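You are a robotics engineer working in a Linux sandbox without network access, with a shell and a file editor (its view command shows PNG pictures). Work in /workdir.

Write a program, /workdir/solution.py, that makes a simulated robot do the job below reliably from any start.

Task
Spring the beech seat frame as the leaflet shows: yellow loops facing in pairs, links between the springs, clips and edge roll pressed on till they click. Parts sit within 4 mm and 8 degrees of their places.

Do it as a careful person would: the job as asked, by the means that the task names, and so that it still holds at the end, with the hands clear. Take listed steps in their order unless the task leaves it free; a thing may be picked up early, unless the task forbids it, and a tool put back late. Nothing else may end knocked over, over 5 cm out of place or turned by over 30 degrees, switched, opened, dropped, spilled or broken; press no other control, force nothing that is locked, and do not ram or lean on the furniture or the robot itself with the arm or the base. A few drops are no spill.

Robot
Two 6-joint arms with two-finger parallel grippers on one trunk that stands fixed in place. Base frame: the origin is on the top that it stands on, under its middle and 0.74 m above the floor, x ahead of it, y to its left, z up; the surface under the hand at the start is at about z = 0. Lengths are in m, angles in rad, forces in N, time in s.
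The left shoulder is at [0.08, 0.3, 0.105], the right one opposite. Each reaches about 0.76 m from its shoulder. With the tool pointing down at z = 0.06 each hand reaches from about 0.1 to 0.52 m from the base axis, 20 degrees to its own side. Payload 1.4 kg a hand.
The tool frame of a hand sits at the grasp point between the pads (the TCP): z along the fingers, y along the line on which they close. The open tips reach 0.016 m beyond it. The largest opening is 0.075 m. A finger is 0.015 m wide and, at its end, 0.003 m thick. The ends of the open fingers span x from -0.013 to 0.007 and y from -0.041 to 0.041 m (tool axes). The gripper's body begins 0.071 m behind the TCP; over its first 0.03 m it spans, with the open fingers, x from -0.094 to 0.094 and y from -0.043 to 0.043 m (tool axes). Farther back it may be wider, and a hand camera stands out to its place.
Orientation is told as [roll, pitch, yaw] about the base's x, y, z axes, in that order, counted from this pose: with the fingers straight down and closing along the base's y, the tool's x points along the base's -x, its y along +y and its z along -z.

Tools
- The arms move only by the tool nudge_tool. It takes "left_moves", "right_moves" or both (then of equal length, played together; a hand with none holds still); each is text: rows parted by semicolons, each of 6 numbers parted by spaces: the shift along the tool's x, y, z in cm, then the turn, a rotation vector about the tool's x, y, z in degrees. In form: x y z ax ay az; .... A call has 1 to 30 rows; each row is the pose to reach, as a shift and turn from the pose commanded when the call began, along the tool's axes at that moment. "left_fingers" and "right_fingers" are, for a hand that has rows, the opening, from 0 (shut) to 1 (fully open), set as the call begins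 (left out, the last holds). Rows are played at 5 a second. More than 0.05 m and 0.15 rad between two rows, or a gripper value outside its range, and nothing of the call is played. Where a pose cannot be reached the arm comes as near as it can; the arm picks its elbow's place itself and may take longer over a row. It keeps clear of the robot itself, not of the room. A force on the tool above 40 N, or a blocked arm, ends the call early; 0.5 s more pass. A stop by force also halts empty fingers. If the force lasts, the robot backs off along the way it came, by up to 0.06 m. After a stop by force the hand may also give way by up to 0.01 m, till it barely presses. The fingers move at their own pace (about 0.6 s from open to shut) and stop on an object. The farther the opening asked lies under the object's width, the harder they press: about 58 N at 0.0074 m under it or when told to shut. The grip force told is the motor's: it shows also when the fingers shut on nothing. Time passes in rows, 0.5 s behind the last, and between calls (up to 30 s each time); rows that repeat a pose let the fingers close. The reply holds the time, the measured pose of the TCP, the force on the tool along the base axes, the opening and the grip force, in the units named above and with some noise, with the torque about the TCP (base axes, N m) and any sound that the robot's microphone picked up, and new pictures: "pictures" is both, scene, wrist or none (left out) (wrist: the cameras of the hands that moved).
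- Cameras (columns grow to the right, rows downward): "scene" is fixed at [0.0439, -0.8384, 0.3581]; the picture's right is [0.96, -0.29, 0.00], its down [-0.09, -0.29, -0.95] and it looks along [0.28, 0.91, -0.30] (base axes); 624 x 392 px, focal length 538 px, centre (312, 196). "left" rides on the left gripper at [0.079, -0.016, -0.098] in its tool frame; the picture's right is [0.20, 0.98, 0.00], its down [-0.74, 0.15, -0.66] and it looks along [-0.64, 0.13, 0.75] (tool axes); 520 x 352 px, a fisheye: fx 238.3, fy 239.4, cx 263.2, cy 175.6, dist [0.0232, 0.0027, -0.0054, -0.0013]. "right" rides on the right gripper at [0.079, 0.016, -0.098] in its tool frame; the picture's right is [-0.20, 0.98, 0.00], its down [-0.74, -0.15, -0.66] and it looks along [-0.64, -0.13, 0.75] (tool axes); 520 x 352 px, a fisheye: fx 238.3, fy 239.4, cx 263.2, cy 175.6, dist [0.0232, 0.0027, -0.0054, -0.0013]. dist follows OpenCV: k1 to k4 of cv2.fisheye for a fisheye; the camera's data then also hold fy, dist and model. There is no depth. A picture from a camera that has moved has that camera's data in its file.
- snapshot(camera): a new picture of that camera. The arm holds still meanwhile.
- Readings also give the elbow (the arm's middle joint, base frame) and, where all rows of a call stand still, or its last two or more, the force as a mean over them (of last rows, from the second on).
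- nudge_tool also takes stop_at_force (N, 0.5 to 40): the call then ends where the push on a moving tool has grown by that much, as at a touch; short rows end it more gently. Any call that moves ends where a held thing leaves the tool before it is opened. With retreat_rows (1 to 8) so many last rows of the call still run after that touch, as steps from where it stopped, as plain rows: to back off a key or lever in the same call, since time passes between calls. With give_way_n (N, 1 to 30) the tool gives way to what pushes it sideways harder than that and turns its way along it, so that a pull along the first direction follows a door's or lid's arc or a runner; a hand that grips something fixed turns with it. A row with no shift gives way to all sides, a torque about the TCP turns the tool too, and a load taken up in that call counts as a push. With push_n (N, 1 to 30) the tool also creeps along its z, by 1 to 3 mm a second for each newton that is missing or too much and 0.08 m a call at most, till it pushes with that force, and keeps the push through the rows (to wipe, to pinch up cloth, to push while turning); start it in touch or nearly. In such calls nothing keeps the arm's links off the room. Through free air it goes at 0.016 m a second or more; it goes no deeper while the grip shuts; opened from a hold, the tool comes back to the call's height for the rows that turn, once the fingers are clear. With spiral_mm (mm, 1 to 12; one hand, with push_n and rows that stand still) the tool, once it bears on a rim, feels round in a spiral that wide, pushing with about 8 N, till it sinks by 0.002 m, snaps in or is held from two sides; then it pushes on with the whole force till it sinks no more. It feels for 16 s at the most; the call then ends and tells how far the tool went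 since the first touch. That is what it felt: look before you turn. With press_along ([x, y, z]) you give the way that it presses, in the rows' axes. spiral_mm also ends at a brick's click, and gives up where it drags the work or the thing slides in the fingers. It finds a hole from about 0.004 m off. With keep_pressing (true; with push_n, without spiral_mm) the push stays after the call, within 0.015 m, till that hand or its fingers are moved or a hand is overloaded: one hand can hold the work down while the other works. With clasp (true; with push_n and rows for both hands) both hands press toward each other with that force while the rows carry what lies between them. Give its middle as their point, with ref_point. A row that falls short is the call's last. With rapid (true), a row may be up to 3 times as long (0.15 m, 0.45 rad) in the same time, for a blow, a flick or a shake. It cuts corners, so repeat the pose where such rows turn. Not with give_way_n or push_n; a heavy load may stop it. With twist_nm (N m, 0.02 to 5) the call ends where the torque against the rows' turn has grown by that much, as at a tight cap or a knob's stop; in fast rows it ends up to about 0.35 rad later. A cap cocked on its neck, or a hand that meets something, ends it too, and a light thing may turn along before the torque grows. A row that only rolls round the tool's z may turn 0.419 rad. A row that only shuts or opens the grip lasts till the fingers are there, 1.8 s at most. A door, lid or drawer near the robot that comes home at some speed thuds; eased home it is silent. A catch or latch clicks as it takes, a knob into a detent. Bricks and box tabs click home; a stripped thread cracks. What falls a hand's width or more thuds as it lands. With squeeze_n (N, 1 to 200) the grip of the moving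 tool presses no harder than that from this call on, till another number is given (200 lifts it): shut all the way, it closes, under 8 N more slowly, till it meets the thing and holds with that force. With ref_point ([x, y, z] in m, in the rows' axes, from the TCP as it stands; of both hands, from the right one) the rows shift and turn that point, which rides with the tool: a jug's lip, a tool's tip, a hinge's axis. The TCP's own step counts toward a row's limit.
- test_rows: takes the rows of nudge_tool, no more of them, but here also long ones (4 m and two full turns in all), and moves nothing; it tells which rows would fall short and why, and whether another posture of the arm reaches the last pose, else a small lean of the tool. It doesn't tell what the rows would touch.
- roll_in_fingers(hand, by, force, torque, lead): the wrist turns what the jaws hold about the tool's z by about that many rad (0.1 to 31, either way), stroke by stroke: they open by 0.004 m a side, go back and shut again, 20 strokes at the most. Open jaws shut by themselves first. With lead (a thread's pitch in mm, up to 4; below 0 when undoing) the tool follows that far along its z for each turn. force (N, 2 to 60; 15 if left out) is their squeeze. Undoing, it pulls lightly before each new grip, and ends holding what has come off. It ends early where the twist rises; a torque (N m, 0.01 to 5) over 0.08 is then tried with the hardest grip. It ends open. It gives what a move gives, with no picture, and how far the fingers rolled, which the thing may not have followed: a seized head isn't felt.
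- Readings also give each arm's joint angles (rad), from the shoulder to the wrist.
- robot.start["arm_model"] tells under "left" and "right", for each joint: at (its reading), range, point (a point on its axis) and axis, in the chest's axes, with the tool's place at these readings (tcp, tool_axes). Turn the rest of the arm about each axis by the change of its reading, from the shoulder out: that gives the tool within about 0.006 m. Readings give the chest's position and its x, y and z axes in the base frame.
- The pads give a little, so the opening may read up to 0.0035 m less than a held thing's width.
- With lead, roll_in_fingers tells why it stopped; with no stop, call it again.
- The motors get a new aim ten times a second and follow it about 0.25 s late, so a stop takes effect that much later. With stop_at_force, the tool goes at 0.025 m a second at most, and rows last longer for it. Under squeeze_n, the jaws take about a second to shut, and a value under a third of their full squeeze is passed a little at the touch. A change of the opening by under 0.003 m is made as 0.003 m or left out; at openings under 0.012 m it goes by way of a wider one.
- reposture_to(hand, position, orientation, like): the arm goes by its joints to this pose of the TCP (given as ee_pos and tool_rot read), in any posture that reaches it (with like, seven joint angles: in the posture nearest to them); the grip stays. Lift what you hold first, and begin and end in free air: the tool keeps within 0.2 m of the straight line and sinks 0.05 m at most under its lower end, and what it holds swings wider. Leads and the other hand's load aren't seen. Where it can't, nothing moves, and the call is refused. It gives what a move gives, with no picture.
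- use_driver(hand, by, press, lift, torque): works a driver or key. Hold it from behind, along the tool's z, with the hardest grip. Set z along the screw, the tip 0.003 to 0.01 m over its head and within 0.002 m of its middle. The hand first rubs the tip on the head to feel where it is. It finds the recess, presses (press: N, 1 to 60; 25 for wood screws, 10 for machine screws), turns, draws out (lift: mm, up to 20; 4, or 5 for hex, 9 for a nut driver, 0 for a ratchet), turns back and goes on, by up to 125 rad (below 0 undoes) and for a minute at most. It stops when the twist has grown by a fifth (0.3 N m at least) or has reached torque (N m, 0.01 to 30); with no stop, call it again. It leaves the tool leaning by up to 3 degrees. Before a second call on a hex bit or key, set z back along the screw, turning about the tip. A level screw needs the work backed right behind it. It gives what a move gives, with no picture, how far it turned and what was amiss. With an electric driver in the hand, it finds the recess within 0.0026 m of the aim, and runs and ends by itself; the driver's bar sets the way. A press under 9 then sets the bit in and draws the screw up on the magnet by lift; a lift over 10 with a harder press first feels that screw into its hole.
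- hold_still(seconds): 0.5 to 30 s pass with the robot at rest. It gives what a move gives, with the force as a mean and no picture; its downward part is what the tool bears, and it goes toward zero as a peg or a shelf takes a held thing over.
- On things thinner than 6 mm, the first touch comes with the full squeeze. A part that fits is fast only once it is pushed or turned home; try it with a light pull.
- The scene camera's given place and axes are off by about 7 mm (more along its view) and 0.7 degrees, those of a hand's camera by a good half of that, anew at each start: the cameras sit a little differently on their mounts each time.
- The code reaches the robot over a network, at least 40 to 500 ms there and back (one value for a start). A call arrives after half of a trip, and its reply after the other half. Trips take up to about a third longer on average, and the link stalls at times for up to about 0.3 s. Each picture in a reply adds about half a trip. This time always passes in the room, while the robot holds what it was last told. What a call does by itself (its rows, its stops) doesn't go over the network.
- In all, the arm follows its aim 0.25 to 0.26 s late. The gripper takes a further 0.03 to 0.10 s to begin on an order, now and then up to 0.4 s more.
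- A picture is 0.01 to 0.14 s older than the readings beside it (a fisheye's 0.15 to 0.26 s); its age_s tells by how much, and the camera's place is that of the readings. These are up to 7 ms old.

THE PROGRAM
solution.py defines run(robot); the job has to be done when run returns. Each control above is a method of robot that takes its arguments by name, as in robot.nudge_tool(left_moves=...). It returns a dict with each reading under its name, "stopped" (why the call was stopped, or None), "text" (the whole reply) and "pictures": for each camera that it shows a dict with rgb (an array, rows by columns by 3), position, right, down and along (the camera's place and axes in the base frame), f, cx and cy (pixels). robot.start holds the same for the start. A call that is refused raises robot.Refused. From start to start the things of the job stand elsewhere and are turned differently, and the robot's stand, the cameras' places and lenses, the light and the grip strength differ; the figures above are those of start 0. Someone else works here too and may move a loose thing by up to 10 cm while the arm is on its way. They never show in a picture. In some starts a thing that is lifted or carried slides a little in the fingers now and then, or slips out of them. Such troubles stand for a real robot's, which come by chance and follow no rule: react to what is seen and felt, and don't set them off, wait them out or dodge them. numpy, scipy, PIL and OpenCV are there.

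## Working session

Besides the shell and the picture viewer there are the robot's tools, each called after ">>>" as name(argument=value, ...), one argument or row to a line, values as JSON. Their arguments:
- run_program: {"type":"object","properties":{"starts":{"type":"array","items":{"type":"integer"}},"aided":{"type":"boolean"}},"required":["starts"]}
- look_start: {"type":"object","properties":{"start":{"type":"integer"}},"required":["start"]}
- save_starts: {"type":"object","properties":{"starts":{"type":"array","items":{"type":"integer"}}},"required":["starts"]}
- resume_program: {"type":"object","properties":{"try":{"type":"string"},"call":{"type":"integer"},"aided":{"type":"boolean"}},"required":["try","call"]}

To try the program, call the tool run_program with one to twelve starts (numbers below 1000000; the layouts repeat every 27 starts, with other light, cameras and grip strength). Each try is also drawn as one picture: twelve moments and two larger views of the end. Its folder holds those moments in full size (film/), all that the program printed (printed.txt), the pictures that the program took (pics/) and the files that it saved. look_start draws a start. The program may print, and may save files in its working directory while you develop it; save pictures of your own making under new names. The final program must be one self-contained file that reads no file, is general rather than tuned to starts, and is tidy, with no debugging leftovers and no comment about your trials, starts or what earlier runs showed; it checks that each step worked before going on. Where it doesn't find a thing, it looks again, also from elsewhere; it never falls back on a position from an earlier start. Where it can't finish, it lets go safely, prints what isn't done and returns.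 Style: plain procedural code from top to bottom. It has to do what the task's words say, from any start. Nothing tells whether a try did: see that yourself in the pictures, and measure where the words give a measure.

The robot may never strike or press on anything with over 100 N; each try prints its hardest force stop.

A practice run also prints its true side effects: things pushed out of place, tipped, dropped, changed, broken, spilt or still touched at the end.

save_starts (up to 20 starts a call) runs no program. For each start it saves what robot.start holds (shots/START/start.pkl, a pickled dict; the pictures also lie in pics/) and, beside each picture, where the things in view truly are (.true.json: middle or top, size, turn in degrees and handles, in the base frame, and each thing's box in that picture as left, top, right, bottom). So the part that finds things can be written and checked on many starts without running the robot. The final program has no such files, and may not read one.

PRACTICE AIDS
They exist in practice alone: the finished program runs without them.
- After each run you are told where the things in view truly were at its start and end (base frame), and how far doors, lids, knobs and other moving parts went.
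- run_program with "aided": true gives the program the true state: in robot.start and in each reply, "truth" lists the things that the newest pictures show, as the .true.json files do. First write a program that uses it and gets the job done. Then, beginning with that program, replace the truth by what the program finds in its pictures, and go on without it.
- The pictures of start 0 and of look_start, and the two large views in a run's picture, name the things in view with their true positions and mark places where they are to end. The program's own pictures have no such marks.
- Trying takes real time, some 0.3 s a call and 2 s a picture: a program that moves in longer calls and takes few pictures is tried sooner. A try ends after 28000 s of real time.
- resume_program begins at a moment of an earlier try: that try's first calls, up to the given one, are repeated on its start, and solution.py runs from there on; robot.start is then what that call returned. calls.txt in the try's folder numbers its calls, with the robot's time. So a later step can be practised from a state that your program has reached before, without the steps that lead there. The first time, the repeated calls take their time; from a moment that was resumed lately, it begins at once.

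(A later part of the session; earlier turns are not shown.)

```bash
cd /workdir && cat build.sh final.sh && cat src/z_main.py src/g_world.py
```

```text
#!/bin/sh
# dev build; arguments are extra dev snippets put before the recorder
cd /workdir; cat src/*.py "$@" dev/rec.py > solution.py; python3 -m py_compile solution.py
#!/bin/sh
# final build: no dev lines
cd /workdir; cat src/*.py | grep -v '# dev$' > ${1:-solution.py}; python3 -m py_compile ${1:-solution.py}


# ---------------------------------------------------------------- the job

SKEWS = (0, -0.2, 0.2, -0.4, 0.4)


def stops_for(part, heights):
    """Where a part can wait for another grasp: a clip in a free seat or slot, anything else on the table."""
    if part['shape'] is not CLIP:
        return [('table', pose) for pose in free_places(part['shape'], heights)]
    places = [('frame', seat) for shape, seats in STEPS if shape is CLIP for seat in seats] + [('board', slot) for slot in SLOTS]
    taken = [where(clip) for clip in parts_of(CLIP) if clip is not part or part['rest'] != 'table']
    return [(rest, pose) for rest, place in places for pose in alike(CLIP, place)
            if all(apart(other, base_pose(rest) @ place) > 0.035 for other in taken)]


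def route(part, heights, seat, stops=()):
    """The best way to bring a part to a seat: directly, or else the first leg by way of one of the stops."""
    ends, grasps = [('frame', pose) for pose in alike(part['shape'], seat)], part['grasps']
    places = ends + list(stops)
    skews = np.array(SKEWS if part['shape'] is LINK and part['rest'] == 'table' else SKEWS[:1])
    poses = [where(part) @ turn(2, skew) for skew in skews] + [base_pose(rest) @ pose for rest, pose in places]
    costs = effort(poses, grasps, heights)
    picks, costs = costs[:, :len(skews)], costs[:, len(skews):]
    picks += np.abs(skews)[:, None] * [8 if grasp['width'] < 0.03 else 8 * NEVER for grasp in grasps]
    total = costs + (picks.min(1) + part['shunned'])[:, None]
    onward = (costs[:, len(ends):] + costs[:, :len(ends)].min(1, keepdims=True)).min((0, 2))
    total[:, len(ends):] += 2.5 + onward[:, None]
    arm, place, grasp = np.unravel_index(np.argmin(total), total.shape)
    return dict(cost=total.min(), side=SIDES[arm], grasp=grasps[grasp], skew=skews[picks[arm, :, grasp].argmin()],
                place=places[place], direct=place < len(ends))


def next_move(shape, seats):
    """Which part goes to which of these seats next, and how, or None. One that is on its way comes first, then the most awkward."""
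    parts = unseated(shape)
    maps = [heights_without(part) for part in parts]
    ways = [[route(part, heights, seat) for seat in seats] for part, heights in zip(parts, maps)]
    costs = np.reshape([min(way['cost'], 6) - 20 * (seat is part.get('bound')) for part, row in zip(parts, ways)
                        for way, seat in zip(row, seats)], (len(parts), len(seats)))
    for k, n in sorted(zip(*linear_sum_assignment(costs)), key=lambda pair: (costs[pair] > -10, -costs[pair])):
        way = ways[k][n]
        if way['cost'] > (NEVER if 'bound' in parts[k] else 3):
            way = route(parts[k], maps[k], seats[n], stops_for(parts[k], maps[k]))
        if way['cost'] < NEVER:
            return parts[k], seats[n], way
    return None


def shun(part, side, grasp):
    """Make a grasp that has failed, and those much like it, less attractive."""
    gaps = [to_vector(inv(grasp['tool']) @ other['tool']) * (15, 15, 15, 1, 1, 1) for other in part['grasps']]
    part['shunned'][SIDES.index(side)] += length(gaps) < 0.3


def set_down(part, grasp, rest, pose):
    if rest == 'table':
        return lay_down(part, grasp, pose)
    if insert(part, grasp, rest, pose):
        release(part, grasp, rest)
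    return part['rest'] == rest


def put_aside(part, grasp):
    """Get a part out of the hand that couldn't be brought where it should go. One that has slipped out is searched for."""
    side, heights = part['rest'], heights_without(part)
    stops = stops_for(part, heights)
    costs = effort([base_pose(rest) @ pose for rest, pose in stops], [grasp], heights)[SIDES.index(side), :, 0] if stops else []
    for k in np.argsort(costs)[:4]:
        if holds(side, grasp) and costs[k] < NEVER and set_down(part, grasp, *stops[k]):
            return
    log('LOST', part['shape']['name'], where(part)[:3, 3], ARMS[side]['width'])  # dev
    last = where(part)
    if holds(side, grasp):
        slide(side, shift(z=-clearance(heights, last, footprint(part['shape'], 0))) @ tool_now(side), step=0.005)
    forget(part)
    let_go(side, grasp)
    search(part['shape'], last, True)


def hardship(shape, seats, frame):
    """With the frame at this pose, how awkward the worst of these seats is to get at; NEVER where no loose part can be taken."""
    parts, places = loose(shape), [frame @ pose for seat in seats for pose in alike(shape, seat)]
    others = [(part['shape'], frame @ part['pose'] if part['rest'] == 'frame' else where(part))
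              for part in PARTS if 'seat' in part or part['shape'] is not shape]
    heights = relief([(FRAME, frame), (BOARD, WORLD['board'])] + others)
    costs = effort(places + [where(part) for part in parts], grasps_of(shape), heights).min((0, 2))
    return costs[:len(places)].reshape(len(seats), -1).min(1).max() + NEVER * (min(costs[len(places):], default=0) > NEVER)


def draw_frame(shape, seats):
    """Where the hands can hardly get at these seats or their parts, draw the frame a little way over the table by a side rail."""
    now, grasps = frame_pose(), grasps_of(FRAME)
    worst = hardship(shape, seats, now)
    if worst < 5:
        return
    others = relief([(BOARD, WORLD['board'])] + [(part['shape'], where(part)) for part in PARTS if part['rest'] != 'frame'])
    places = [shift(*step) @ now for reach in (0.04, 0.075) for step in ring(0, 0, 0, reach)]
    extras = [3 * hardship(shape, seats, place) + 100 * (apart(place, now) - 0.04)
              if clearance(np.maximum(others, WORLD['unknown']), place, footprint(FRAME, 0)) >= 0 else NEVER for place in places]
    costs = effort(places, grasps, others) + effort([now], grasps, relief([(BOARD, WORLD['board'])] + things())) + np.c_[extras]
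    arm, place, grasp = np.unravel_index(np.argmin(costs), costs.shape)
    side, frame = SIDES[arm], dict(shape=FRAME, pose=np.eye(4), rest='frame')
    log('DRAW FRAME', worst, side, costs.min(), (places[place] - now)[:2, 3])  # dev
    if costs.min() < min(3 * worst, NEVER):
        take_turn(side)
        if grip(frame, side, grasps[grasp]):
            slide(side, places[place] @ inv(frame['pose']))
            BELIEF['mean'][-3:-1] = where(frame)[:2, 3]
            doubt_frame(0.01, 0.1)
            let_go(side, grasps[grasp])
            find_base('frame')


def advance(part, seat, way):
    """Bring a part into a seat, or a stage nearer to it. A clip or the roll is home only with a click that no pop has undone."""
    shape, side, grasp, (rest, pose) = part['shape'], way['side'], way['grasp'], way['place']
    log('=====', shape['name'], side, 'cost %.1f' % way['cost'], way['direct'], 'width', grasp['width'], 'lean %.0f' % np.degrees(np.arcsin(-grasp['tool'][2, 0])), 'at', (grasp['tool'] @ PAD)[:2, 3].round(2), to_vector(where(part))[[0, 1, 5]].round(3), seat[:2, 3], 'SKEW' * bool(way['skew']))  # dev
    assert SESSION['reply']['time'] < 2500  # dev
    take_turn(side)
    if not grip(part, side, grasp, way['skew']):
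        log('GRIP FAILED')  # dev
        return shun(part, side, grasp)
    part['bound'] = seat
    lift(side)
    clicks = SESSION['clicks']
    if not (holds(side, grasp) and (insert if way['direct'] else set_down)(part, grasp, rest, pose)):
        log('PLACING FAILED')  # dev
        shun(part, side, grasp)
        return put_aside(part, grasp)
    if way['direct']:
        if shape['clicks']:
            press(side, clicks)
        release(part, grasp, 'frame')
        if shape['clicks'] and SESSION['clicks'] > clicks:
            part.update(seat=seat, pose=pose)
        elif relocate(part, look(side)) is not None and in_seat(part, seat) and not shape['clicks']:
            part.update(seat=seat)
        else:
            log('NOT HOME')  # dev
            shun(part, side, grasp)


def open_seats(seats):
    return [seat for seat in seats if not any(part.get('seat') is seat for part in PARTS)]


def review(shape, rest):
    """Look over the parts of a shape on the board or on the frame; one that has been knocked out of its seat is to be done again."""
    parts = [part for part in parts_of(shape) if part['rest'] == rest]
    sight = find_base(rest) if parts else None
    for part in parts if sight else ():
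        if refit(part, *sight) is not None and 'seat' in part and not in_seat(part, part['seat'], 0.004):
            log('REOPENED', shape['name'], part['seat'][:2, 3])  # dev
            del part['seat']


def click_missing():
    return SESSION['clicks'] < sum('seat' in part and part['shape']['clicks'] for part in PARTS)


def fill(shape, seats):
    """Do one step of the leaflet; False where it can't be finished."""
    if not open_seats(seats):
        return True
    if shape is CLIP:
        review(CLIP, 'board')
    stuck = 0
    for attempt in range(2 * len(seats) + 8):
        if not open_seats(seats) or stuck == 3:
            break
        if (attempt == 0 or stuck) and len(parts_of(shape)) < shape['count']:
            search(shape, where(unseated(shape)[0]) if unseated(shape) else frame_pose(), stuck == 2)
        for part in loose(shape):
            part['sure'] &= shape is not ROLL and not stuck
        make_sure(shape)
        if attempt == 0 or stuck:
            draw_frame(shape, open_seats(seats))
        move = next_move(shape, open_seats(seats))
        stuck = 0 if move else stuck + 1
        if move:
            advance(*move)
        else:  # dev
            log('STUCK')  # dev
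    return not open_seats(seats)


def renew_clips():
    """While a pop has been heard that no click has made up for, pull the clips out and press them in again, one by one."""
    for clip in parts_of(CLIP):
        if click_missing() and 'seat' in clip:
            log('AGAIN', clip['seat'][:2, 3])  # dev
            fill(CLIP, [clip.pop('seat')])


def follow_leaflet():
    """Do the steps in turn. After each, look its parts over and mend what has come undone before going on."""
    for count, (shape, seats) in enumerate(STEPS, 1):
        if not fill(shape, seats):
            return
        if shape is not CLIP:
            review(SPRING if shape is SPRING else LINK, 'frame')
        renew_clips()
        if not all(fill(*step) for step in STEPS[:count]):
            return


def report():
    for shape, seats in STEPS:
        for seat in open_seats(seats):
            print(f"Not done: the {shape['name']} at x = {seat[0, 3]:.3f}, y = {seat[1, 3]:.3f} on the frame.")
    if click_missing():
        print('Not done: a clip or the edge roll was heard to come loose and has not clicked in again.')


def run(robot):
    SESSION['robot'] = robot
    note(robot.start)
    for side in SIDES:
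        find_mount(side, robot.start['pictures'][side])
        anchor(side)
    if get_bearings():
        follow_leaflet()
    for side in SIDES:
        park(side)
    report()


# ---------------------------------------------------------------- finding things

# A part has a shape and a pose on what it rests on: the table, the board, the frame, or the 'left' or 'right' hand.
PARTS = []
WORLD = dict(board=None, unknown=np.zeros(MAP_POINTS.shape[:2]))
WIDE, NARROW = (12, 9, 6, 4, 3, 2, 2), (5, 3, 2, 2)
LYING = (0.005, 0.005, 0.002, 0.006, 0.006, 0.06)


def base_pose(rest):
    return tool_now(rest) if rest in SIDES else frame_pose() if rest == 'frame' else WORLD['board'] if rest == 'board' else np.eye(4)


def where(part):
    return base_pose(part['rest']) @ part['pose']


def parts_of(shape):
    return [part for part in PARTS if part['shape'] is shape]


def loose(shape):
    return [part for part in parts_of(shape) if part['rest'] == 'table']


def unseated(shape):
    return [part for part in parts_of(shape) if 'seat' not in part]


def held_by(side):
    return next((part for part in PARTS if part['rest'] == side), None)


def add_part(shape, pose, rest, sure=False, fallen=False):
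    grasps = grasps_of(shape)
    PARTS.append(dict(shape=shape, pose=pose, rest=rest, sure=sure, fallen=fallen, grasps=grasps, shunned=np.zeros((2, len(grasps)))))
    return PARTS[-1]


def forget(part):
    PARTS[:] = [other for other in PARTS if other is not part]


def things(*left_out):
    """Shapes and poses of the parts."""
    return [(part['shape'], where(part)) for part in PARTS if not any(part is other for other in left_out)]


def heights_without(*parts):
    fixtures = [(FRAME, frame_pose())] + [(BOARD, WORLD['board'])] * (WORLD['board'] is not None)
    return relief(fixtures + things(*parts))


def level(pose):
    return flat(*pose[:2, 3], yaw_of(pose))


def lying_like(pose, former):
    """The place and heading of one pose with the height and attitude of another."""
    return level(pose) @ inv(level(former)) @ former


def apart(a, b):
    return length(a[:2, 3] - b[:2, 3])


def find_mount(side, picture):
    """Where the camera sits on the hand, from the open fingers in its picture."""
    nominal = inv(read_pose(SESSION['reply'], side)) @ camera_pose(picture)
    view = make_view(picture, nominal)
    view['blind'] = blank(view)
    view['blind'][245:] = 1
    found = fit([view], finger_shape(ARMS[side]['width']), np.eye(4), [0.004] * 6, reaches=(16, *WIDE), about=nominal)
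    log('mount', side, round(found['share'], 2), to_vector(found['pose']) * 1e3)  # dev
    ARMS[side].update(nominal=nominal, mount=inv(found['pose']) @ nominal)


def fit_frame(view, guess, reaches=WIDE):
    return fit([view], FRAME, guess, [0.012] * 3 + [0.04] * 3, things(), reaches, about=view['camera'])


def worth(found):
    return found['seen'] * found['share'] ** 2


def hunt_frame(view):
    """Fits of the frame wherever this view shows something like it, either way round."""
    matches = [best_match(view, FRAME, spot) for spot in spots(view, FRAME)]
    return [fit_frame(view, pose @ flip) for pose, score in matches if score > 0.15 for flip in (np.eye(4), flat(0, -0.02, np.pi))]


def sight_frame(view):
    """The frame's pose as this view shows it, or None. The arm's errors are learnt from it as well."""
    found = max((fit_frame(aim(view), frame_pose(), reaches) for reaches in (NARROW, WIDE)), key=worth)
    if found['share'] < 0.8:
        others = [other for other in hunt_frame(view) if abs(wrap(yaw_of(other['pose']) - BELIEF['mean'][-1])) < 1.0]
        found = max([found] + others, key=worth)
    if found['share'] < 0.63 or found['seen'] < 40:
        log('no frame', round(found['share'], 2), found['seen'])  # dev
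        return None
    if not learn(view, found):
        if found['seen'] < 120 or found['share'] < 0.7:
            return None
        doubt_frame(0.05, 0.2)
        if not learn(view, found):
            doubt_arm(view['side'])
            if not learn(view, found):
                return None
    return fit([aim(view)], FRAME, frame_pose(), [0.0007] * 3 + [0.003] * 3, things(), NARROW, about=view['camera'])['pose']


def in_front(view, pose):
    """The frame, if it may hide some of a thing at this pose."""
    return [(FRAME, frame_pose())] * int(apart(view['camera'], frame_pose()) < apart(pose, frame_pose()))


def sightings(view, shape):
    """Fits of all things of a shape that lie on the table beside the frame in this view, the best first."""
    finds = []
    for spot in spots(view, shape):
        pose, score = best_match(view, shape, spot)
        if score > 0.45 and np.any(np.abs((inv(frame_pose()) @ pose)[:2, 3] + (0, 0.01)) > (0.16, 0.15)):
            found = fit([view], shape, pose, LYING, in_front(view, pose), NARROW)
            finds += [dict(found, merit=score * found['share'], view=view)] * int(found['share'] > 0.55)
    finds.sort(key=lambda found: -found['merit'])
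    return [found for k, found in enumerate(finds) if all(apart(found['pose'], better['pose']) > 0.022 for better in finds[:k])]


def nearest_alike(shape, pose, former):
    return min(alike(shape, pose), key=lambda pose: abs(yaw_of(inv(former) @ pose)))


def note_parts(views, shape):
    """Match the loose parts of a shape in these views with the known ones, or add them; True once all are known.

    A part's place counts as sure once it has been seen from close by.
    """
    matched = []
    for found in sorted([found for view in views for found in sightings(view, shape)], key=lambda found: -found['merit']):
        pose, camera = level(found['pose']), found['view']['camera']
        near = [part for part in loose(shape) if apart(part['pose'], pose) < 0.045 and (id(part), id(camera)) not in matched]
        if not near and len(parts_of(shape)) < shape['count']:
            log('  found', shape['name'], to_vector(pose)[[0, 1, 5]].round(3), round(found['merit'], 2))  # dev
            near = [add_part(shape, pose, 'table')]
        if near:
            part = min(near, key=lambda part: apart(part['pose'], pose))
            matched.append((id(part), id(camera)))
            if len(views) == 1 and not part['fallen'] and apart(camera, pose) < 1.6 * camera[2, 3] and found['share'] > 0.7:
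                log('  sure', shape['name'], to_vector(pose)[[0, 1, 5]].round(3), round(apart(pose, part['pose']) * 1e3), round(found['merit'], 2), round(found['share'], 2))  # dev
                part.update(pose=nearest_alike(shape, pose, part['pose']), sure=True)
    return len(parts_of(shape)) == shape['count']


def place_board(views):
    """Note where these views show the board with the clips; False where they don't."""
    finds = [found for view in views for found in sightings(view, BOARD)]
    if finds:
        pose = level(max(finds, key=lambda found: found['merit'])['pose'])
        log('  found board', to_vector(pose)[[0, 1, 5]].round(3))  # dev
        for slot in SLOTS if WORLD['board'] is None else ():
            add_part(CLIP, slot, 'board')
        WORLD['board'] = nearest_alike(BOARD, pose, pose if WORLD['board'] is None else WORLD['board'])
    return bool(finds)


def bulk(shape):
    """What is sure to show of a shape; a clip's pins may be sunk in holes."""
    return dict(CLIP, pieces=CLIP['pieces'][:1]) if shape is CLIP else shape


def track(view, shape, guess):
    """The pose of a thing on the table where this view shows it near a guess, else None."""
    found = fit([view], shape, guess, (0.0007, *LYING[1:]) if shape is ROLL else LYING, reaches=WIDE[1:], about=level(guess))
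    log('track', shape['name'], round(float(found['share']), 2), int(found['seen']), round(apart(found['pose'], guess) * 1e3))  # dev
    return found['pose'] if found['share'] > (0.45 if found['seen'] > 220 else 0.6) and found['seen'] > 25 else None


def sight_base(rest, view):
    """The pose of the frame or of the board as a view shows it, or None."""
    if rest == 'frame':
        return sight_frame(view)
    bodies = [(apply(clip['pose'], CLIP['pieces'][0]), 'white') for clip in PARTS if clip['rest'] == 'board']
    pose = track(view, dict(BOARD, details=bodies), WORLD['board'])
    WORLD['board'] = WORLD['board'] if pose is None else level(pose)
    return pose


def fallen_poses(views, shape):
    """For patches of a shape's colour that are no known part, each way it might lie there: its score and pose, the best first."""
    views = [dict(view, blind=1 - clear_pixels(view, [thing for thing in things() if thing[0] is shape])) for view in views]
    ground, finds = heights_without(*PARTS), []
    for view, lying, top in product(views, shape['lies'], (0, BOARD_TOP, FRAME_TOP)):
        for spot in patches(view, shape['colour'], top + lying['middle'], 0.0002) if top >= lying['sunk'] else ():
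            if length(spot - view['camera'][:2, 3]) < 0.3 and np.abs(height_under(ground, ring(*spot, 0, 0.006)) - top).min() < 0.001:
                pose = max((flat(*spot, yaw, top) for yaw in np.arange(24) * np.pi / 12), key=lambda pose: overlap(view, lying, pose))
                fits = [fit([other], lying, pose, (*LYING[:5], 0.15), reaches=WIDE[2:]) for other in views]
                scores = [overlap(other, lying, found['pose']) + found['share'] for other, found in zip(views, fits)]
                finds.append((np.mean(scores) / 2, shift(z=top) @ level(fits[np.argmax(scores)]['pose']) @ lying['lie']))
    return sorted(finds, key=lambda find: -find[0])


def note_fallen(view, shape):
    """Where this view hints at a part that has fallen, look at it from two sides and note how it lies; True once all are known."""
    for hinted, hint in fallen_poses([view], shape)[:1]:
        if hinted > 0.45:
            views = list(islice(look_around(level(hint) @ turn(2, RANDOM.uniform(-0.5, 0.5))), 2))
            for score, pose in fallen_poses(views, shape)[:1]:
                log('FALLEN', shape['name'], round(hinted, 2), round(score, 2), pose[:3, 3], pose[2, :3].round(), round(yaw_of(pose), 2))  # dev
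                if score > 0.55:
                    add_part(shape, pose, 'table', True, True)
    return len(parts_of(shape)) >= shape['count']


def refit(part, view, base):
    """The pose of a part on the frame or on the board, which this view shows at the pose 'base'; None where it isn't seen."""
    shape, on_board = part['shape'], part['rest'] == 'board'
    spread = [0.0005] * 3 + [0.01] * 3 if on_board else [0.003, 0.003, 0.002] + [0.03] * 3
    found = fit([view], bulk(shape), base @ part['pose'], spread, reaches=NARROW)
    if found['share'] < 0.45:
        log('NOT THERE', shape['name'], round(found['share'], 2), found['expected'])  # dev
        if shape is CLIP:
            if 'seat' not in part and found['expected'] > 20:
                part.update(pose=where(part), rest='table', sure=False, fallen=True)
            return None
        found = fit([view], shape, base @ part['pose'], [0.006] * 3 + [0.15] * 3, reaches=(20, 16, *WIDE))
        if found['share'] < 0.65 or found['seen'] < 30:
            return None
    log('relocate', round(found['share'], 2), found['seen'], (to_vector(inv(base @ part['pose']) @ found['pose']) * 1e3).round(1))  # dev
    if not on_board:
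        part['pose'] = inv(base) @ found['pose']
    return found['pose']


def relocate(part, view):
    """A resting part's pose as a close view shows it. Where it doesn't, None; a frame or board that has gone is then searched for."""
    if part['rest'] == 'table':
        pose = track(view, bulk(part['shape']) if part['pose'][2, 2] > 0.7 else part['shape'], part['pose'])
        part.update(sure=pose is not None, pose=part['pose'] if pose is None else lying_like(pose, part['pose']))
        return pose
    base = sight_base(part['rest'], view)
    if base is None:
        find_base(part['rest'])
        return None
    return refit(part, view, base)


def vantage(side, point, roll):
    """A tool pose from which the camera has a point well in view."""
    yaw = np.arctan2(*(point - BASE[side][:2])[::-1]) + roll
    polar = to_polar(side, flat(*point, yaw, CARRY) @ shift(-0.09) @ TOOL_DOWN)
    return from_polar(side, np.r_[polar[0], np.clip(polar[1], 0.2, 0.4), polar[2:5], np.clip(polar[5], -1.8, 1.8)])


def look_around(pose):
    """Views of a place from two sides, then of the rest of the table, nearest places first."""
    grid = [flat(x, y, 0) for x in (0.25, 0.5) for y in np.linspace(-0.6, 0.6, 7)]
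    for k, place in enumerate([pose, pose @ turn(2, np.pi / 2)] + sorted(grid, key=lambda place: apart(place, pose))):
        side = SIDES[int(place[1, 3] < 0)]
        heading = np.arctan2(*(place[:2, 3] - BASE[side][:2])[::-1])
        tool = vantage(side, place[:2, 3], wrap(yaw_of(place) + np.pi / 2 - heading, np.pi) if k < 2 else 0)
        if k == 0 or clearance(WORLD['unknown'], tool, np.r_[HAND, finger_points(0.075)]) > 0:
            take_turn(side)
            travel(side, tool, True, opening=None if held_by(side) else 0.075)
            yield look(side)


def search(shape, near, fallen=False):
    """Look for missing parts of a shape until all are found. Clips and links that have fallen may lie any way up."""
    log('SEARCH', shape['name'], near[:2, 3], fallen)  # dev
    for view in look_around(level(near)):
        if note_fallen(view, shape) if shape is CLIP or shape is LINK and fallen else note_parts([view], shape):
            return


def find_base(rest):
    """Look for the frame or the board until a view shows it: that view and its pose there, or None."""
    log('FIND', rest)  # dev
    for view in look_around(frame_pose() if base_pose(rest) is None else base_pose(rest)):
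        base = None if base_pose(rest) is None else sight_base(rest, view)
        if base is None and rest == 'board' and place_board([view]):
            base = sight_base(rest, view)
        if base is not None:
            return view, base
    return None


def make_sure(shape):
    """Look from close by at those loose parts of a shape whose places aren't sure; one that isn't there is searched for."""
    for _ in range(2 * shape['count']):
        part = next((part for part in loose(shape) if not part['sure']), None)
        if part is None:
            return
        for view in () if part['fallen'] else islice(look_around(part['pose']), 2):
            note_parts([view], shape)
            if part['sure']:
                break
        else:
            forget(part)
            search(shape, part['pose'], part['fallen'])


def survey():
    """Views of the whole table from high up, taken by the two hands in turn."""
    tour = [(55, -90), (0, -90), (-45, -90), (-40, 0), (30, 0)]
    views = []
    for k in range(len(tour)):
        for side, first in zip(SIDES, (0, 2)):
            heading, roll = -MIRROR[side] * np.radians(tour[(first + k) % len(tour)])
            radius, height, lean = (0.25, 0.43, 0.38) if roll else (0.17, 0.37, 0)
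            wrist = flat(*BASE[side][:2], heading) @ shift(radius, 0, height) @ turn(1, -0.38) @ turn(2, roll) @ turn(1, lean)
            travel(side, wrist @ TOOL_DOWN @ shift(*WRIST_TO_TCP), opening=0.075)
            views.append(look(side))
    return views


def calibrate(views):
    """Find the frame and learn both arms' errors from it; the views gain some close ones. False where there is no frame."""
    finds, more = [found for view in views for found in hunt_frame(view)], look_around(shift(0.35))
    while not any(found['share'] > 0.7 and found['seen'] > 150 for found in finds):
        view = next(more, None)
        if view is None:
            return False
        views.append(view)
        finds = hunt_frame(view)
    pose = max(finds, key=worth)['pose']
    BELIEF['mean'][-3:] = *pose[:2, 3], yaw_of(pose)
    for view in views:
        sight_frame(view)
    for side in SIDES:
        take_turn(side)
        for roll in (-1.3, 0, 1.3):
            travel(side, vantage(side, frame_pose()[:2, 3], roll))
            views.append(look(side))
            sight_frame(views[-1])
    return True


def map_obstacles(views):
    """Take whatever the views show to be neither bare table nor a known thing for an obstacle, the higher the wider it is.

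    A margin round the robot's columns counts as one, too.
    """
    bare = np.max([overhead(view, 'table', 0) for view in views], axis=0) > 0
    known = cv2.dilate(heights_without(), np.ones((15, 15), np.uint8)) > 0
    depth = CELL * (cv2.distanceTransform((~(bare | known)).astype(np.uint8), cv2.DIST_L2, 3) - 2)
    columns = np.any([length(MAP_POINTS - BASE[side][:2]) < 0.075 for side in SIDES], axis=0)
    WORLD['unknown'] = np.clip(1.7 * depth, 0.17 * columns, 0.6)


def get_bearings():
    """Note the frame, the parts and what else rises from the table; False where the frame or the board isn't to be found."""
    views = survey()
    map_obstacles(views)
    if not calibrate(views):
        return False
    views = [aim(view) for view in views]
    for shape in (SPRING, LINK, ROLL):
        note_parts(views, shape)
    place_board(views)
    map_obstacles(views)
    return WORLD['board'] is not None or find_base('board') is not None
```

```bash
cd /workdir && cat src/a_geom.py src/b_shapes.py
```

```text
"""Springs a beech seat frame: zigzag springs, clips, links and the edge roll, in the leaflet's order.

The hand cameras survey the table, and the frame serves as a gauge for the arms' errors. Every part is looked at from close by
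before it is taken, and together with its seat before it is let go. Clips and the roll are pressed till they are heard to click.
"""
from itertools import islice, product

import cv2
import numpy as np
from scipy.optimize import linear_sum_assignment
from scipy.spatial.transform import Rotation

# ---------------------------------------------------------------- poses

SIDES = ('left', 'right')
UP = np.array([0.0, 0.0, 1.0])


def shift(x=0.0, y=0.0, z=0.0):
    pose = np.eye(4)
    pose[:3, 3] = x, y, z
    return pose


def turn(axis, angle):
    """Rotation about axis 0, 1 or 2."""
    pose = np.eye(4)
    i, j = (axis + 1) % 3, (axis + 2) % 3
    pose[i, i] = pose[j, j] = np.cos(angle)
    pose[j, i] = np.sin(angle)
    pose[i, j] = -pose[j, i]
    return pose


def flat(x, y, yaw, z=0.0):
    return shift(x, y, z) @ turn(2, yaw)


def inv(pose):
    out = np.eye(4)
    out[:3, :3] = pose[:3, :3].T
    out[:3, 3] = -pose[:3, :3].T @ pose[:3, 3]
    return out


def from_vector(v):
    """Pose from a shift and a rotation vector."""
    pose = shift(*v[:3])
    pose[:3, :3] = cv2.Rodrigues(np.array(v[3:], float))[0]
    return pose


def to_vector(pose):
    return np.r_[pose[:3, 3], Rotation.from_matrix(pose[:3, :3]).as_rotvec()]


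def apply(pose, points):
    return points @ pose[:3, :3].T + pose[:3, 3]


def yaw_of(pose):
    return np.arctan2(pose[1, 0], pose[0, 0])


def wrap(angle, period=2 * np.pi):
    return (angle + period / 2) % period - period / 2


def length(v):
    return np.linalg.norm(v, axis=-1)


def unit(v):
    return v / np.maximum(length(v), 1e-12)[..., None]


# ---------------------------------------------------------------- arm kinematics

MIRROR = {'left': -1, 'right': 1}
BASE = {'left': np.array([0.06, 0.3, 0.105]), 'right': np.array([0.06, -0.3, 0.105])}
JOINT_LOW = np.array([-2.583, -1.536, 0.035, -1.536, 0.035, -2.059])
JOINT_HIGH = np.array([3.019, 2.059, 3.054, 1.536, 3.107, 2.059])
UPPER_ARM, FOREARM, ELBOW_BEND = 0.264, np.hypot(0.245, 0.06), np.arctan2(0.06, 0.245)
WRIST_TO_TCP = np.array([0.044, 0.0, 0.166])
TOOL_DOWN = np.diag([-1.0, 1.0, -1.0, 1.0])


def chain(side, q):
    """Point and axis of each joint, and the pose of the TCP."""
    m = MIRROR[side]
    steps = ((BASE[side], 2, m, q[0]), ((0.02, 0, 0), 1, 1, q[1]), ((0, 0, UPPER_ARM), 1, 1, q[2]),
             ((-0.06, 0, 0.245), 1, 1, q[3]), ((0, 0, 0.074), 0, m, q[4] - np.pi / 2), ((0, 0, 0), 2, m, q[5]))
    pose, points, axes = np.eye(4), [], []
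    for offset, axis, sign, angle in steps:
        pose = pose @ shift(*offset) @ turn(axis, sign * angle)
        points.append(pose[:3, 3])
        axes.append(sign * pose[:3, axis])
    return np.array(points), np.array(axes), pose @ shift(*WRIST_TO_TCP)


def forward(side, q):
    return chain(side, q)[2]


def jacobian(side, q):
    points, axes, tcp = chain(side, q)
    return np.c_[np.cross(axes, tcp[:3, 3] - points), axes].T


def inverse(side, tcp):
    """Joint angles for one TCP pose or a stack of them; the elbow comes out straight where the arm is too short."""
    m = MIRROR[side]
    x, y, z = np.moveaxis(tcp[..., :3, 3] - tcp[..., :3, :3] @ WRIST_TO_TCP - BASE[side], -1, 0)
    heading = np.arctan2(y, x)
    cos, sin = np.cos(heading)[..., None], np.sin(heading)[..., None]
    radial, across = cos * tcp[..., 0, :3] + sin * tcp[..., 1, :3], cos * tcp[..., 1, :3] - sin * tcp[..., 0, :3]
    pitch = np.arctan2(radial[..., 2], tcp[..., 2, 2]) % (2 * np.pi)
    out, up = np.hypot(x, y) - 0.02 - 0.074 * np.sin(pitch), z - 0.074 * np.cos(pitch)
    bend = np.arccos(np.clip((out ** 2 + up ** 2 - UPPER_ARM ** 2 - FOREARM ** 2) / (2 * UPPER_ARM * FOREARM), -1, 1))
    shoulder = np.arctan2(out, up) - np.arctan2(FOREARM * np.sin(bend), UPPER_ARM + FOREARM * np.cos(bend))
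    elbow = bend + ELBOW_BEND
    return np.stack([m * heading, shoulder, elbow, pitch - shoulder - elbow,
                     np.pi / 2 - m * np.arcsin(np.clip(across[..., 2], -1, 1)),
                     m * np.arctan2(across[..., 0], across[..., 1])], axis=-1)


# ---------------------------------------------------------------- shapes (m)

WIRE = 0.002
FRAME_TOP, POCKET_FLOOR, BOARD_TOP = 0.032, 0.0275, 0.020
POCKETS = (-0.093, -0.031, 0.031, 0.093)
SPRING_END, PEG_X, PEG_Y = 0.11025, 0.110, -0.146


def box(x0, x1, y0, y1, z0, z1):
    return np.array([(x, y, z) for x in (x0, x1) for y in (y0, y1) for z in (z0, z1)])


def ring(x, y, z, radius):
    angles = np.arange(20) * np.pi / 10
    return np.c_[x + radius * np.cos(angles), y + radius * np.sin(angles), np.full(20, z)]


def rounded_box(x, y, z0, z1, radius):
    ball = np.concatenate([ring(0, 0, radius * np.sin(a), radius * np.cos(a))[::2] for a in np.linspace(-1.5, 1.5, 7)])
    core = box(radius - x, x - radius, radius - y, y - radius, z0 + radius, z1 - radius)
    return (core[:, None] + ball).reshape(-1, 3)


def border(x, y, z, count=24, middle=0.0):
    """Points round a rectangle of half sizes x and y."""
    corners = np.array([(-x, -y), (x, -y), (x, y), (-x, y), (-x, -y)]) + (0, middle)
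    arc = np.r_[0, np.cumsum(length(np.diff(corners, axis=0)))]
    stops = (np.arange(count) + 0.5) * arc[-1] / count
    return np.c_[np.interp(stops, arc, corners[:, 0]), np.interp(stops, arc, corners[:, 1]), np.full(count, z)]


# A shape is made of convex 'pieces' or of a bent 'line', and may bear 'details' of other colours. Its 'marks' tell which colour
# shows where, and 'period' is the turn after which it looks the same. It is first noticed by the colour at its 'key' point,
# as a patch of at least 'area', whose middle lies about 'scatter' from that point.
# 'grips' lists the hand's level pose on it, the width held and a penalty; 'tips' is how low the fingers reach on it.
# 'entry' is how far it sinks into its seat from the first touch.

def frame_shape():
    """Origin on the table in the middle of the opening, x along the pocket rails, the pegs at -y."""
    pieces = [box(s * 0.132, s * 0.160, -0.160, 0.140, 0, FRAME_TOP) for s in (-1, 1)]
    lands = np.r_[-0.16, np.add.outer(POCKETS, (-0.0235, 0.0235)).ravel(), 0.16].reshape(-1, 2)
    holes = []
    for s, outer in ((-1, 0.160), (1, 0.140)):
        pieces += [box(-0.16, 0.16, s * 0.09, s * outer, 0, POCKET_FLOOR),
                   box(-0.16, 0.16, s * 0.1138, s * outer, 0, FRAME_TOP)]
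        pieces += [box(x0, x1, s * 0.09, s * 0.115, 0.02, FRAME_TOP) for x0, x1 in lands]
        holes += [(ring(x, s * (SPRING_END + y), z, 0.0032), 'hole')
                  for x in POCKETS for y, z in ((-0.01, POCKET_FLOOR), (0.01, FRAME_TOP))]
    pieces += [np.r_[ring(x, PEG_Y, FRAME_TOP, 0.004), ring(x, PEG_Y, 0.043, 0.004)] for x in (-PEG_X, PEG_X)]
    marks = dict(wood=np.r_[border(0.152, 0.142, FRAME_TOP, 32, -0.01), border(0.14, 0.098, 0.03, 32)],
                 table=np.r_[border(0.18, 0.17, 0.016, 32, -0.01), border(0.112, 0.07, 0.016)])
    return dict(name='frame', colour='wood', pieces=pieces, details=holes, marks=marks, period=2 * np.pi,
                key=('wood', (0, 0, FRAME_TOP)), area=0.006, scatter=0.07, tips=0.014,
                grips=[(flat(x, y, np.pi / 2), 0.028, 10 * abs(y + 0.01)) for x in (-0.146, 0.146) for y in (-0.055, -0.01, 0.035)])


def board_shape():
    """The board that holds the clips: origin on the table under its middle, y along it."""
    marks = dict(wood=np.r_[border(0.05, 0.084, BOARD_TOP), border(0.002, 0.08, BOARD_TOP, 8)],
                 table=border(0.069, 0.104, 0.01))
    return dict(name='board', colour='wood', pieces=[box(-0.055, 0.055, -0.09, 0.09, 0, BOARD_TOP)], marks=marks,
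                period=np.pi, key=('wood', (0, 0, BOARD_TOP)), area=0.003, scatter=0.03)


def spring_shape():
    """Origin under its middle, y along it, the yellow loop at +x."""
    pitch, radius, arm = 0.0245, 0.01225, 0.0076
    angles = np.linspace(-np.pi / 2, np.pi / 2, 14)
    line = [(-0.018, -SPRING_END)]
    for loop in range(-4, 5):
        side = 1 - 2 * (loop % 2)
        line += [(side * (arm + radius * np.cos(a)), loop * pitch + radius * np.sin(a)) for a in angles]
    line = np.array(line + [(-0.018, SPRING_END)])
    arc = np.r_[0, np.cumsum(length(np.diff(line, axis=0)))]
    x, y = (np.interp(np.linspace(0, arc[-1], 200), arc, column) for column in line.T)
    line = np.c_[x, y, np.interp(np.abs(y), (0.041, 0.049, 0.0735, 0.086), (0.0186, 0.0168, 0.0059, WIRE))]
    marks = dict(wire=line[::3], yellow=line[96:104], table=line[::11] * (-1, 1, 1) * (0.4, 1, 1))
    grips = [(shift(out * (1 - 2 * (loop % 2)), loop * pitch), 0.0285, abs(loop) + 300 * out)
             for loop in (0, -1, 1) for out in (0, 0.004)]
    return dict(name='spring', colour='wire', line=line, marks=marks, period=2 * np.pi,
                key=('yellow', (0.016, 0, 0.0186)), area=0.00003, scatter=0.002,
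                count=4, grips=grips, tips=0.010, entry=0.0045, clicks=False)


def clip_shape():
    """Origin in the middle of its body's underside, x along it."""
    pins = [np.r_[ring(x, 0, 0.001, 0.0027), ring(x, 0, -0.011, 0.0027), ring(x, 0, -0.014, 0.0012)] for x in (-0.01, 0.01)]
    return dict(name='clip', colour='white', pieces=[rounded_box(0.016, 0.008, 0, 0.012, 0.0018)] + pins, period=np.pi,
                count=8, grips=[(shift(), 0.016, 0), (turn(2, np.pi / 2), 0.032, 0.3)], tips=0.003, entry=0.014, clicks=True)


def link_shape():
    """Origin under its middle, x along it."""
    feet = [np.r_[ring(x, 0, 0.01, 0.008), ring(x, 0, 0.003, 0.008), ring(x, 0, 0, 0.006)] for x in (-0.0226, 0.0226)]
    marks = dict(red=border(0.028, 0.005, 0.017, 16), table=border(0.042, 0.02, 0.01))
    return dict(name='link', colour='red', pieces=[rounded_box(0.032, 0.009, 0.0088, 0.019, 0.002)] + feet, marks=marks,
                period=np.pi, key=('red', (0, 0, 0.015)), area=0.0004, scatter=0.008,
                count=4, grips=[(shift(), 0.018, 0), (turn(2, np.pi / 2), 0.064, 0.8)], tips=0.0105, entry=0.0088, clicks=False)


def roll_shape():
    """Origin in the middle of its underside, x along it."""
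    arc = np.linspace(0, np.pi, 13)
    profile = [(-0.0124, 0), (0.0124, 0), *zip(0.0124 * np.cos(arc), 0.016 + 0.009 * np.sin(arc))]
    marks = dict(blue=np.r_[border(0.148, 0.006, 0.015), [(-0.15, 0, 0.015), (0.15, 0, 0.015)] * 3],
                 table=np.r_[border(0.17, 0.027, 0.012), [(-0.168, 0, 0.012), (0.168, 0, 0.012)] * 3])
    grips = [(shift(x), 0.025, 80 * abs(x)) for x in (0, -0.035, 0.035, -0.07, 0.07)]
    return dict(name='edge roll', colour='blue', pieces=[np.array([(x, y, z) for x in (-0.155, 0.155) for y, z in profile])],
                marks=marks, period=np.pi, key=('blue', (0, 0, 0.015)), area=0.0015, scatter=0.04,
                count=1, grips=grips, tips=0.005, entry=0.012, clicks=True)


def tumbled(shape, quarters, sunk=0.0):
    """What shows of a clip or link that has rolled about its length and rests on a level top; 'lie' is its pose there."""
    pieces = [apply(turn(0, quarters * np.pi / 2), corners) for corners in shape['pieces']]
    offset = np.array([0, -pieces[0][:, 1].mean(), -np.concatenate(pieces)[:, 2].min() - sunk])
    return dict(colour=shape['colour'], pieces=[np.maximum(corners + offset, (-1, -1, 0)) for corners in pieces],
                lie=shift(*offset) @ turn(0, quarters * np.pi / 2), middle=pieces[0][:, 2].mean() + offset[2], sunk=sunk)


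FINGER = 1e-3 * np.array([(15.8, 6.3, 0.2, 2.8, -3.6, 0.1), (4.6, 6.3, 0.2, 4.7, -14.2, 0.1), (-9.5, 6.3, 0.8, 7.2, -26.8, 0.7),
                          (-53.2, 6.3, 3.6, 25.2, -58.7, 2.8), (-64.0, 6.3, 4.5, 25.5, -63.0, 4.5)])
GRIPPER_BODY = dict(pieces=[box(-0.07, 0.007, -0.075, 0.075, -0.095, -0.0635)])


def finger_shape(width, sections=FINGER):
    """Both fingers in the tool's axes, from their three-cornered sections."""
    slices = [[np.array([(x, side * (width / 2 + y), z) for x, y in ((front, inner), (front, outer), (back, heel))])
               for z, front, inner, outer, back, heel in sections] for side in (-1, 1)]
    return dict(colour='dark', pieces=[np.r_[a, b] for finger in slices for a, b in zip(finger, finger[1:])])


FRAME, BOARD, SPRING = frame_shape(), board_shape(), spring_shape()
CLIP, LINK, ROLL = clip_shape(), link_shape(), roll_shape()

CLIP['lies'] = [tumbled(CLIP, quarters) for quarters in range(3)] + [tumbled(CLIP, 0, 0.014)]
LINK['lies'] = [tumbled(LINK, quarters) for quarters in range(3)]

SLOTS = [shift(x, y, BOARD_TOP) for x in (-0.028, 0.028) for y in (-0.069, -0.023, 0.023, 0.069)]

# The leaflet's steps: which kind of part goes to which poses on the frame.
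STEPS = [(SPRING, [flat(x, 0, 0, POCKET_FLOOR) for x in POCKETS[::2]]),
         (SPRING, [flat(x, 0, np.pi, POCKET_FLOOR) for x in POCKETS[1::2]]),
         (CLIP, [flat(x, y, np.pi / 2, FRAME_TOP) for x in POCKETS for y in (-SPRING_END, SPRING_END)]),
         (LINK, [shift(x, 0, 0.039) for x in (-0.062, 0.062)]),
         (LINK, [shift(0, y, 0.039) for y in (-0.0245, 0.0245)]),
         (ROLL, [shift(0, PEG_Y, FRAME_TOP)])]
```

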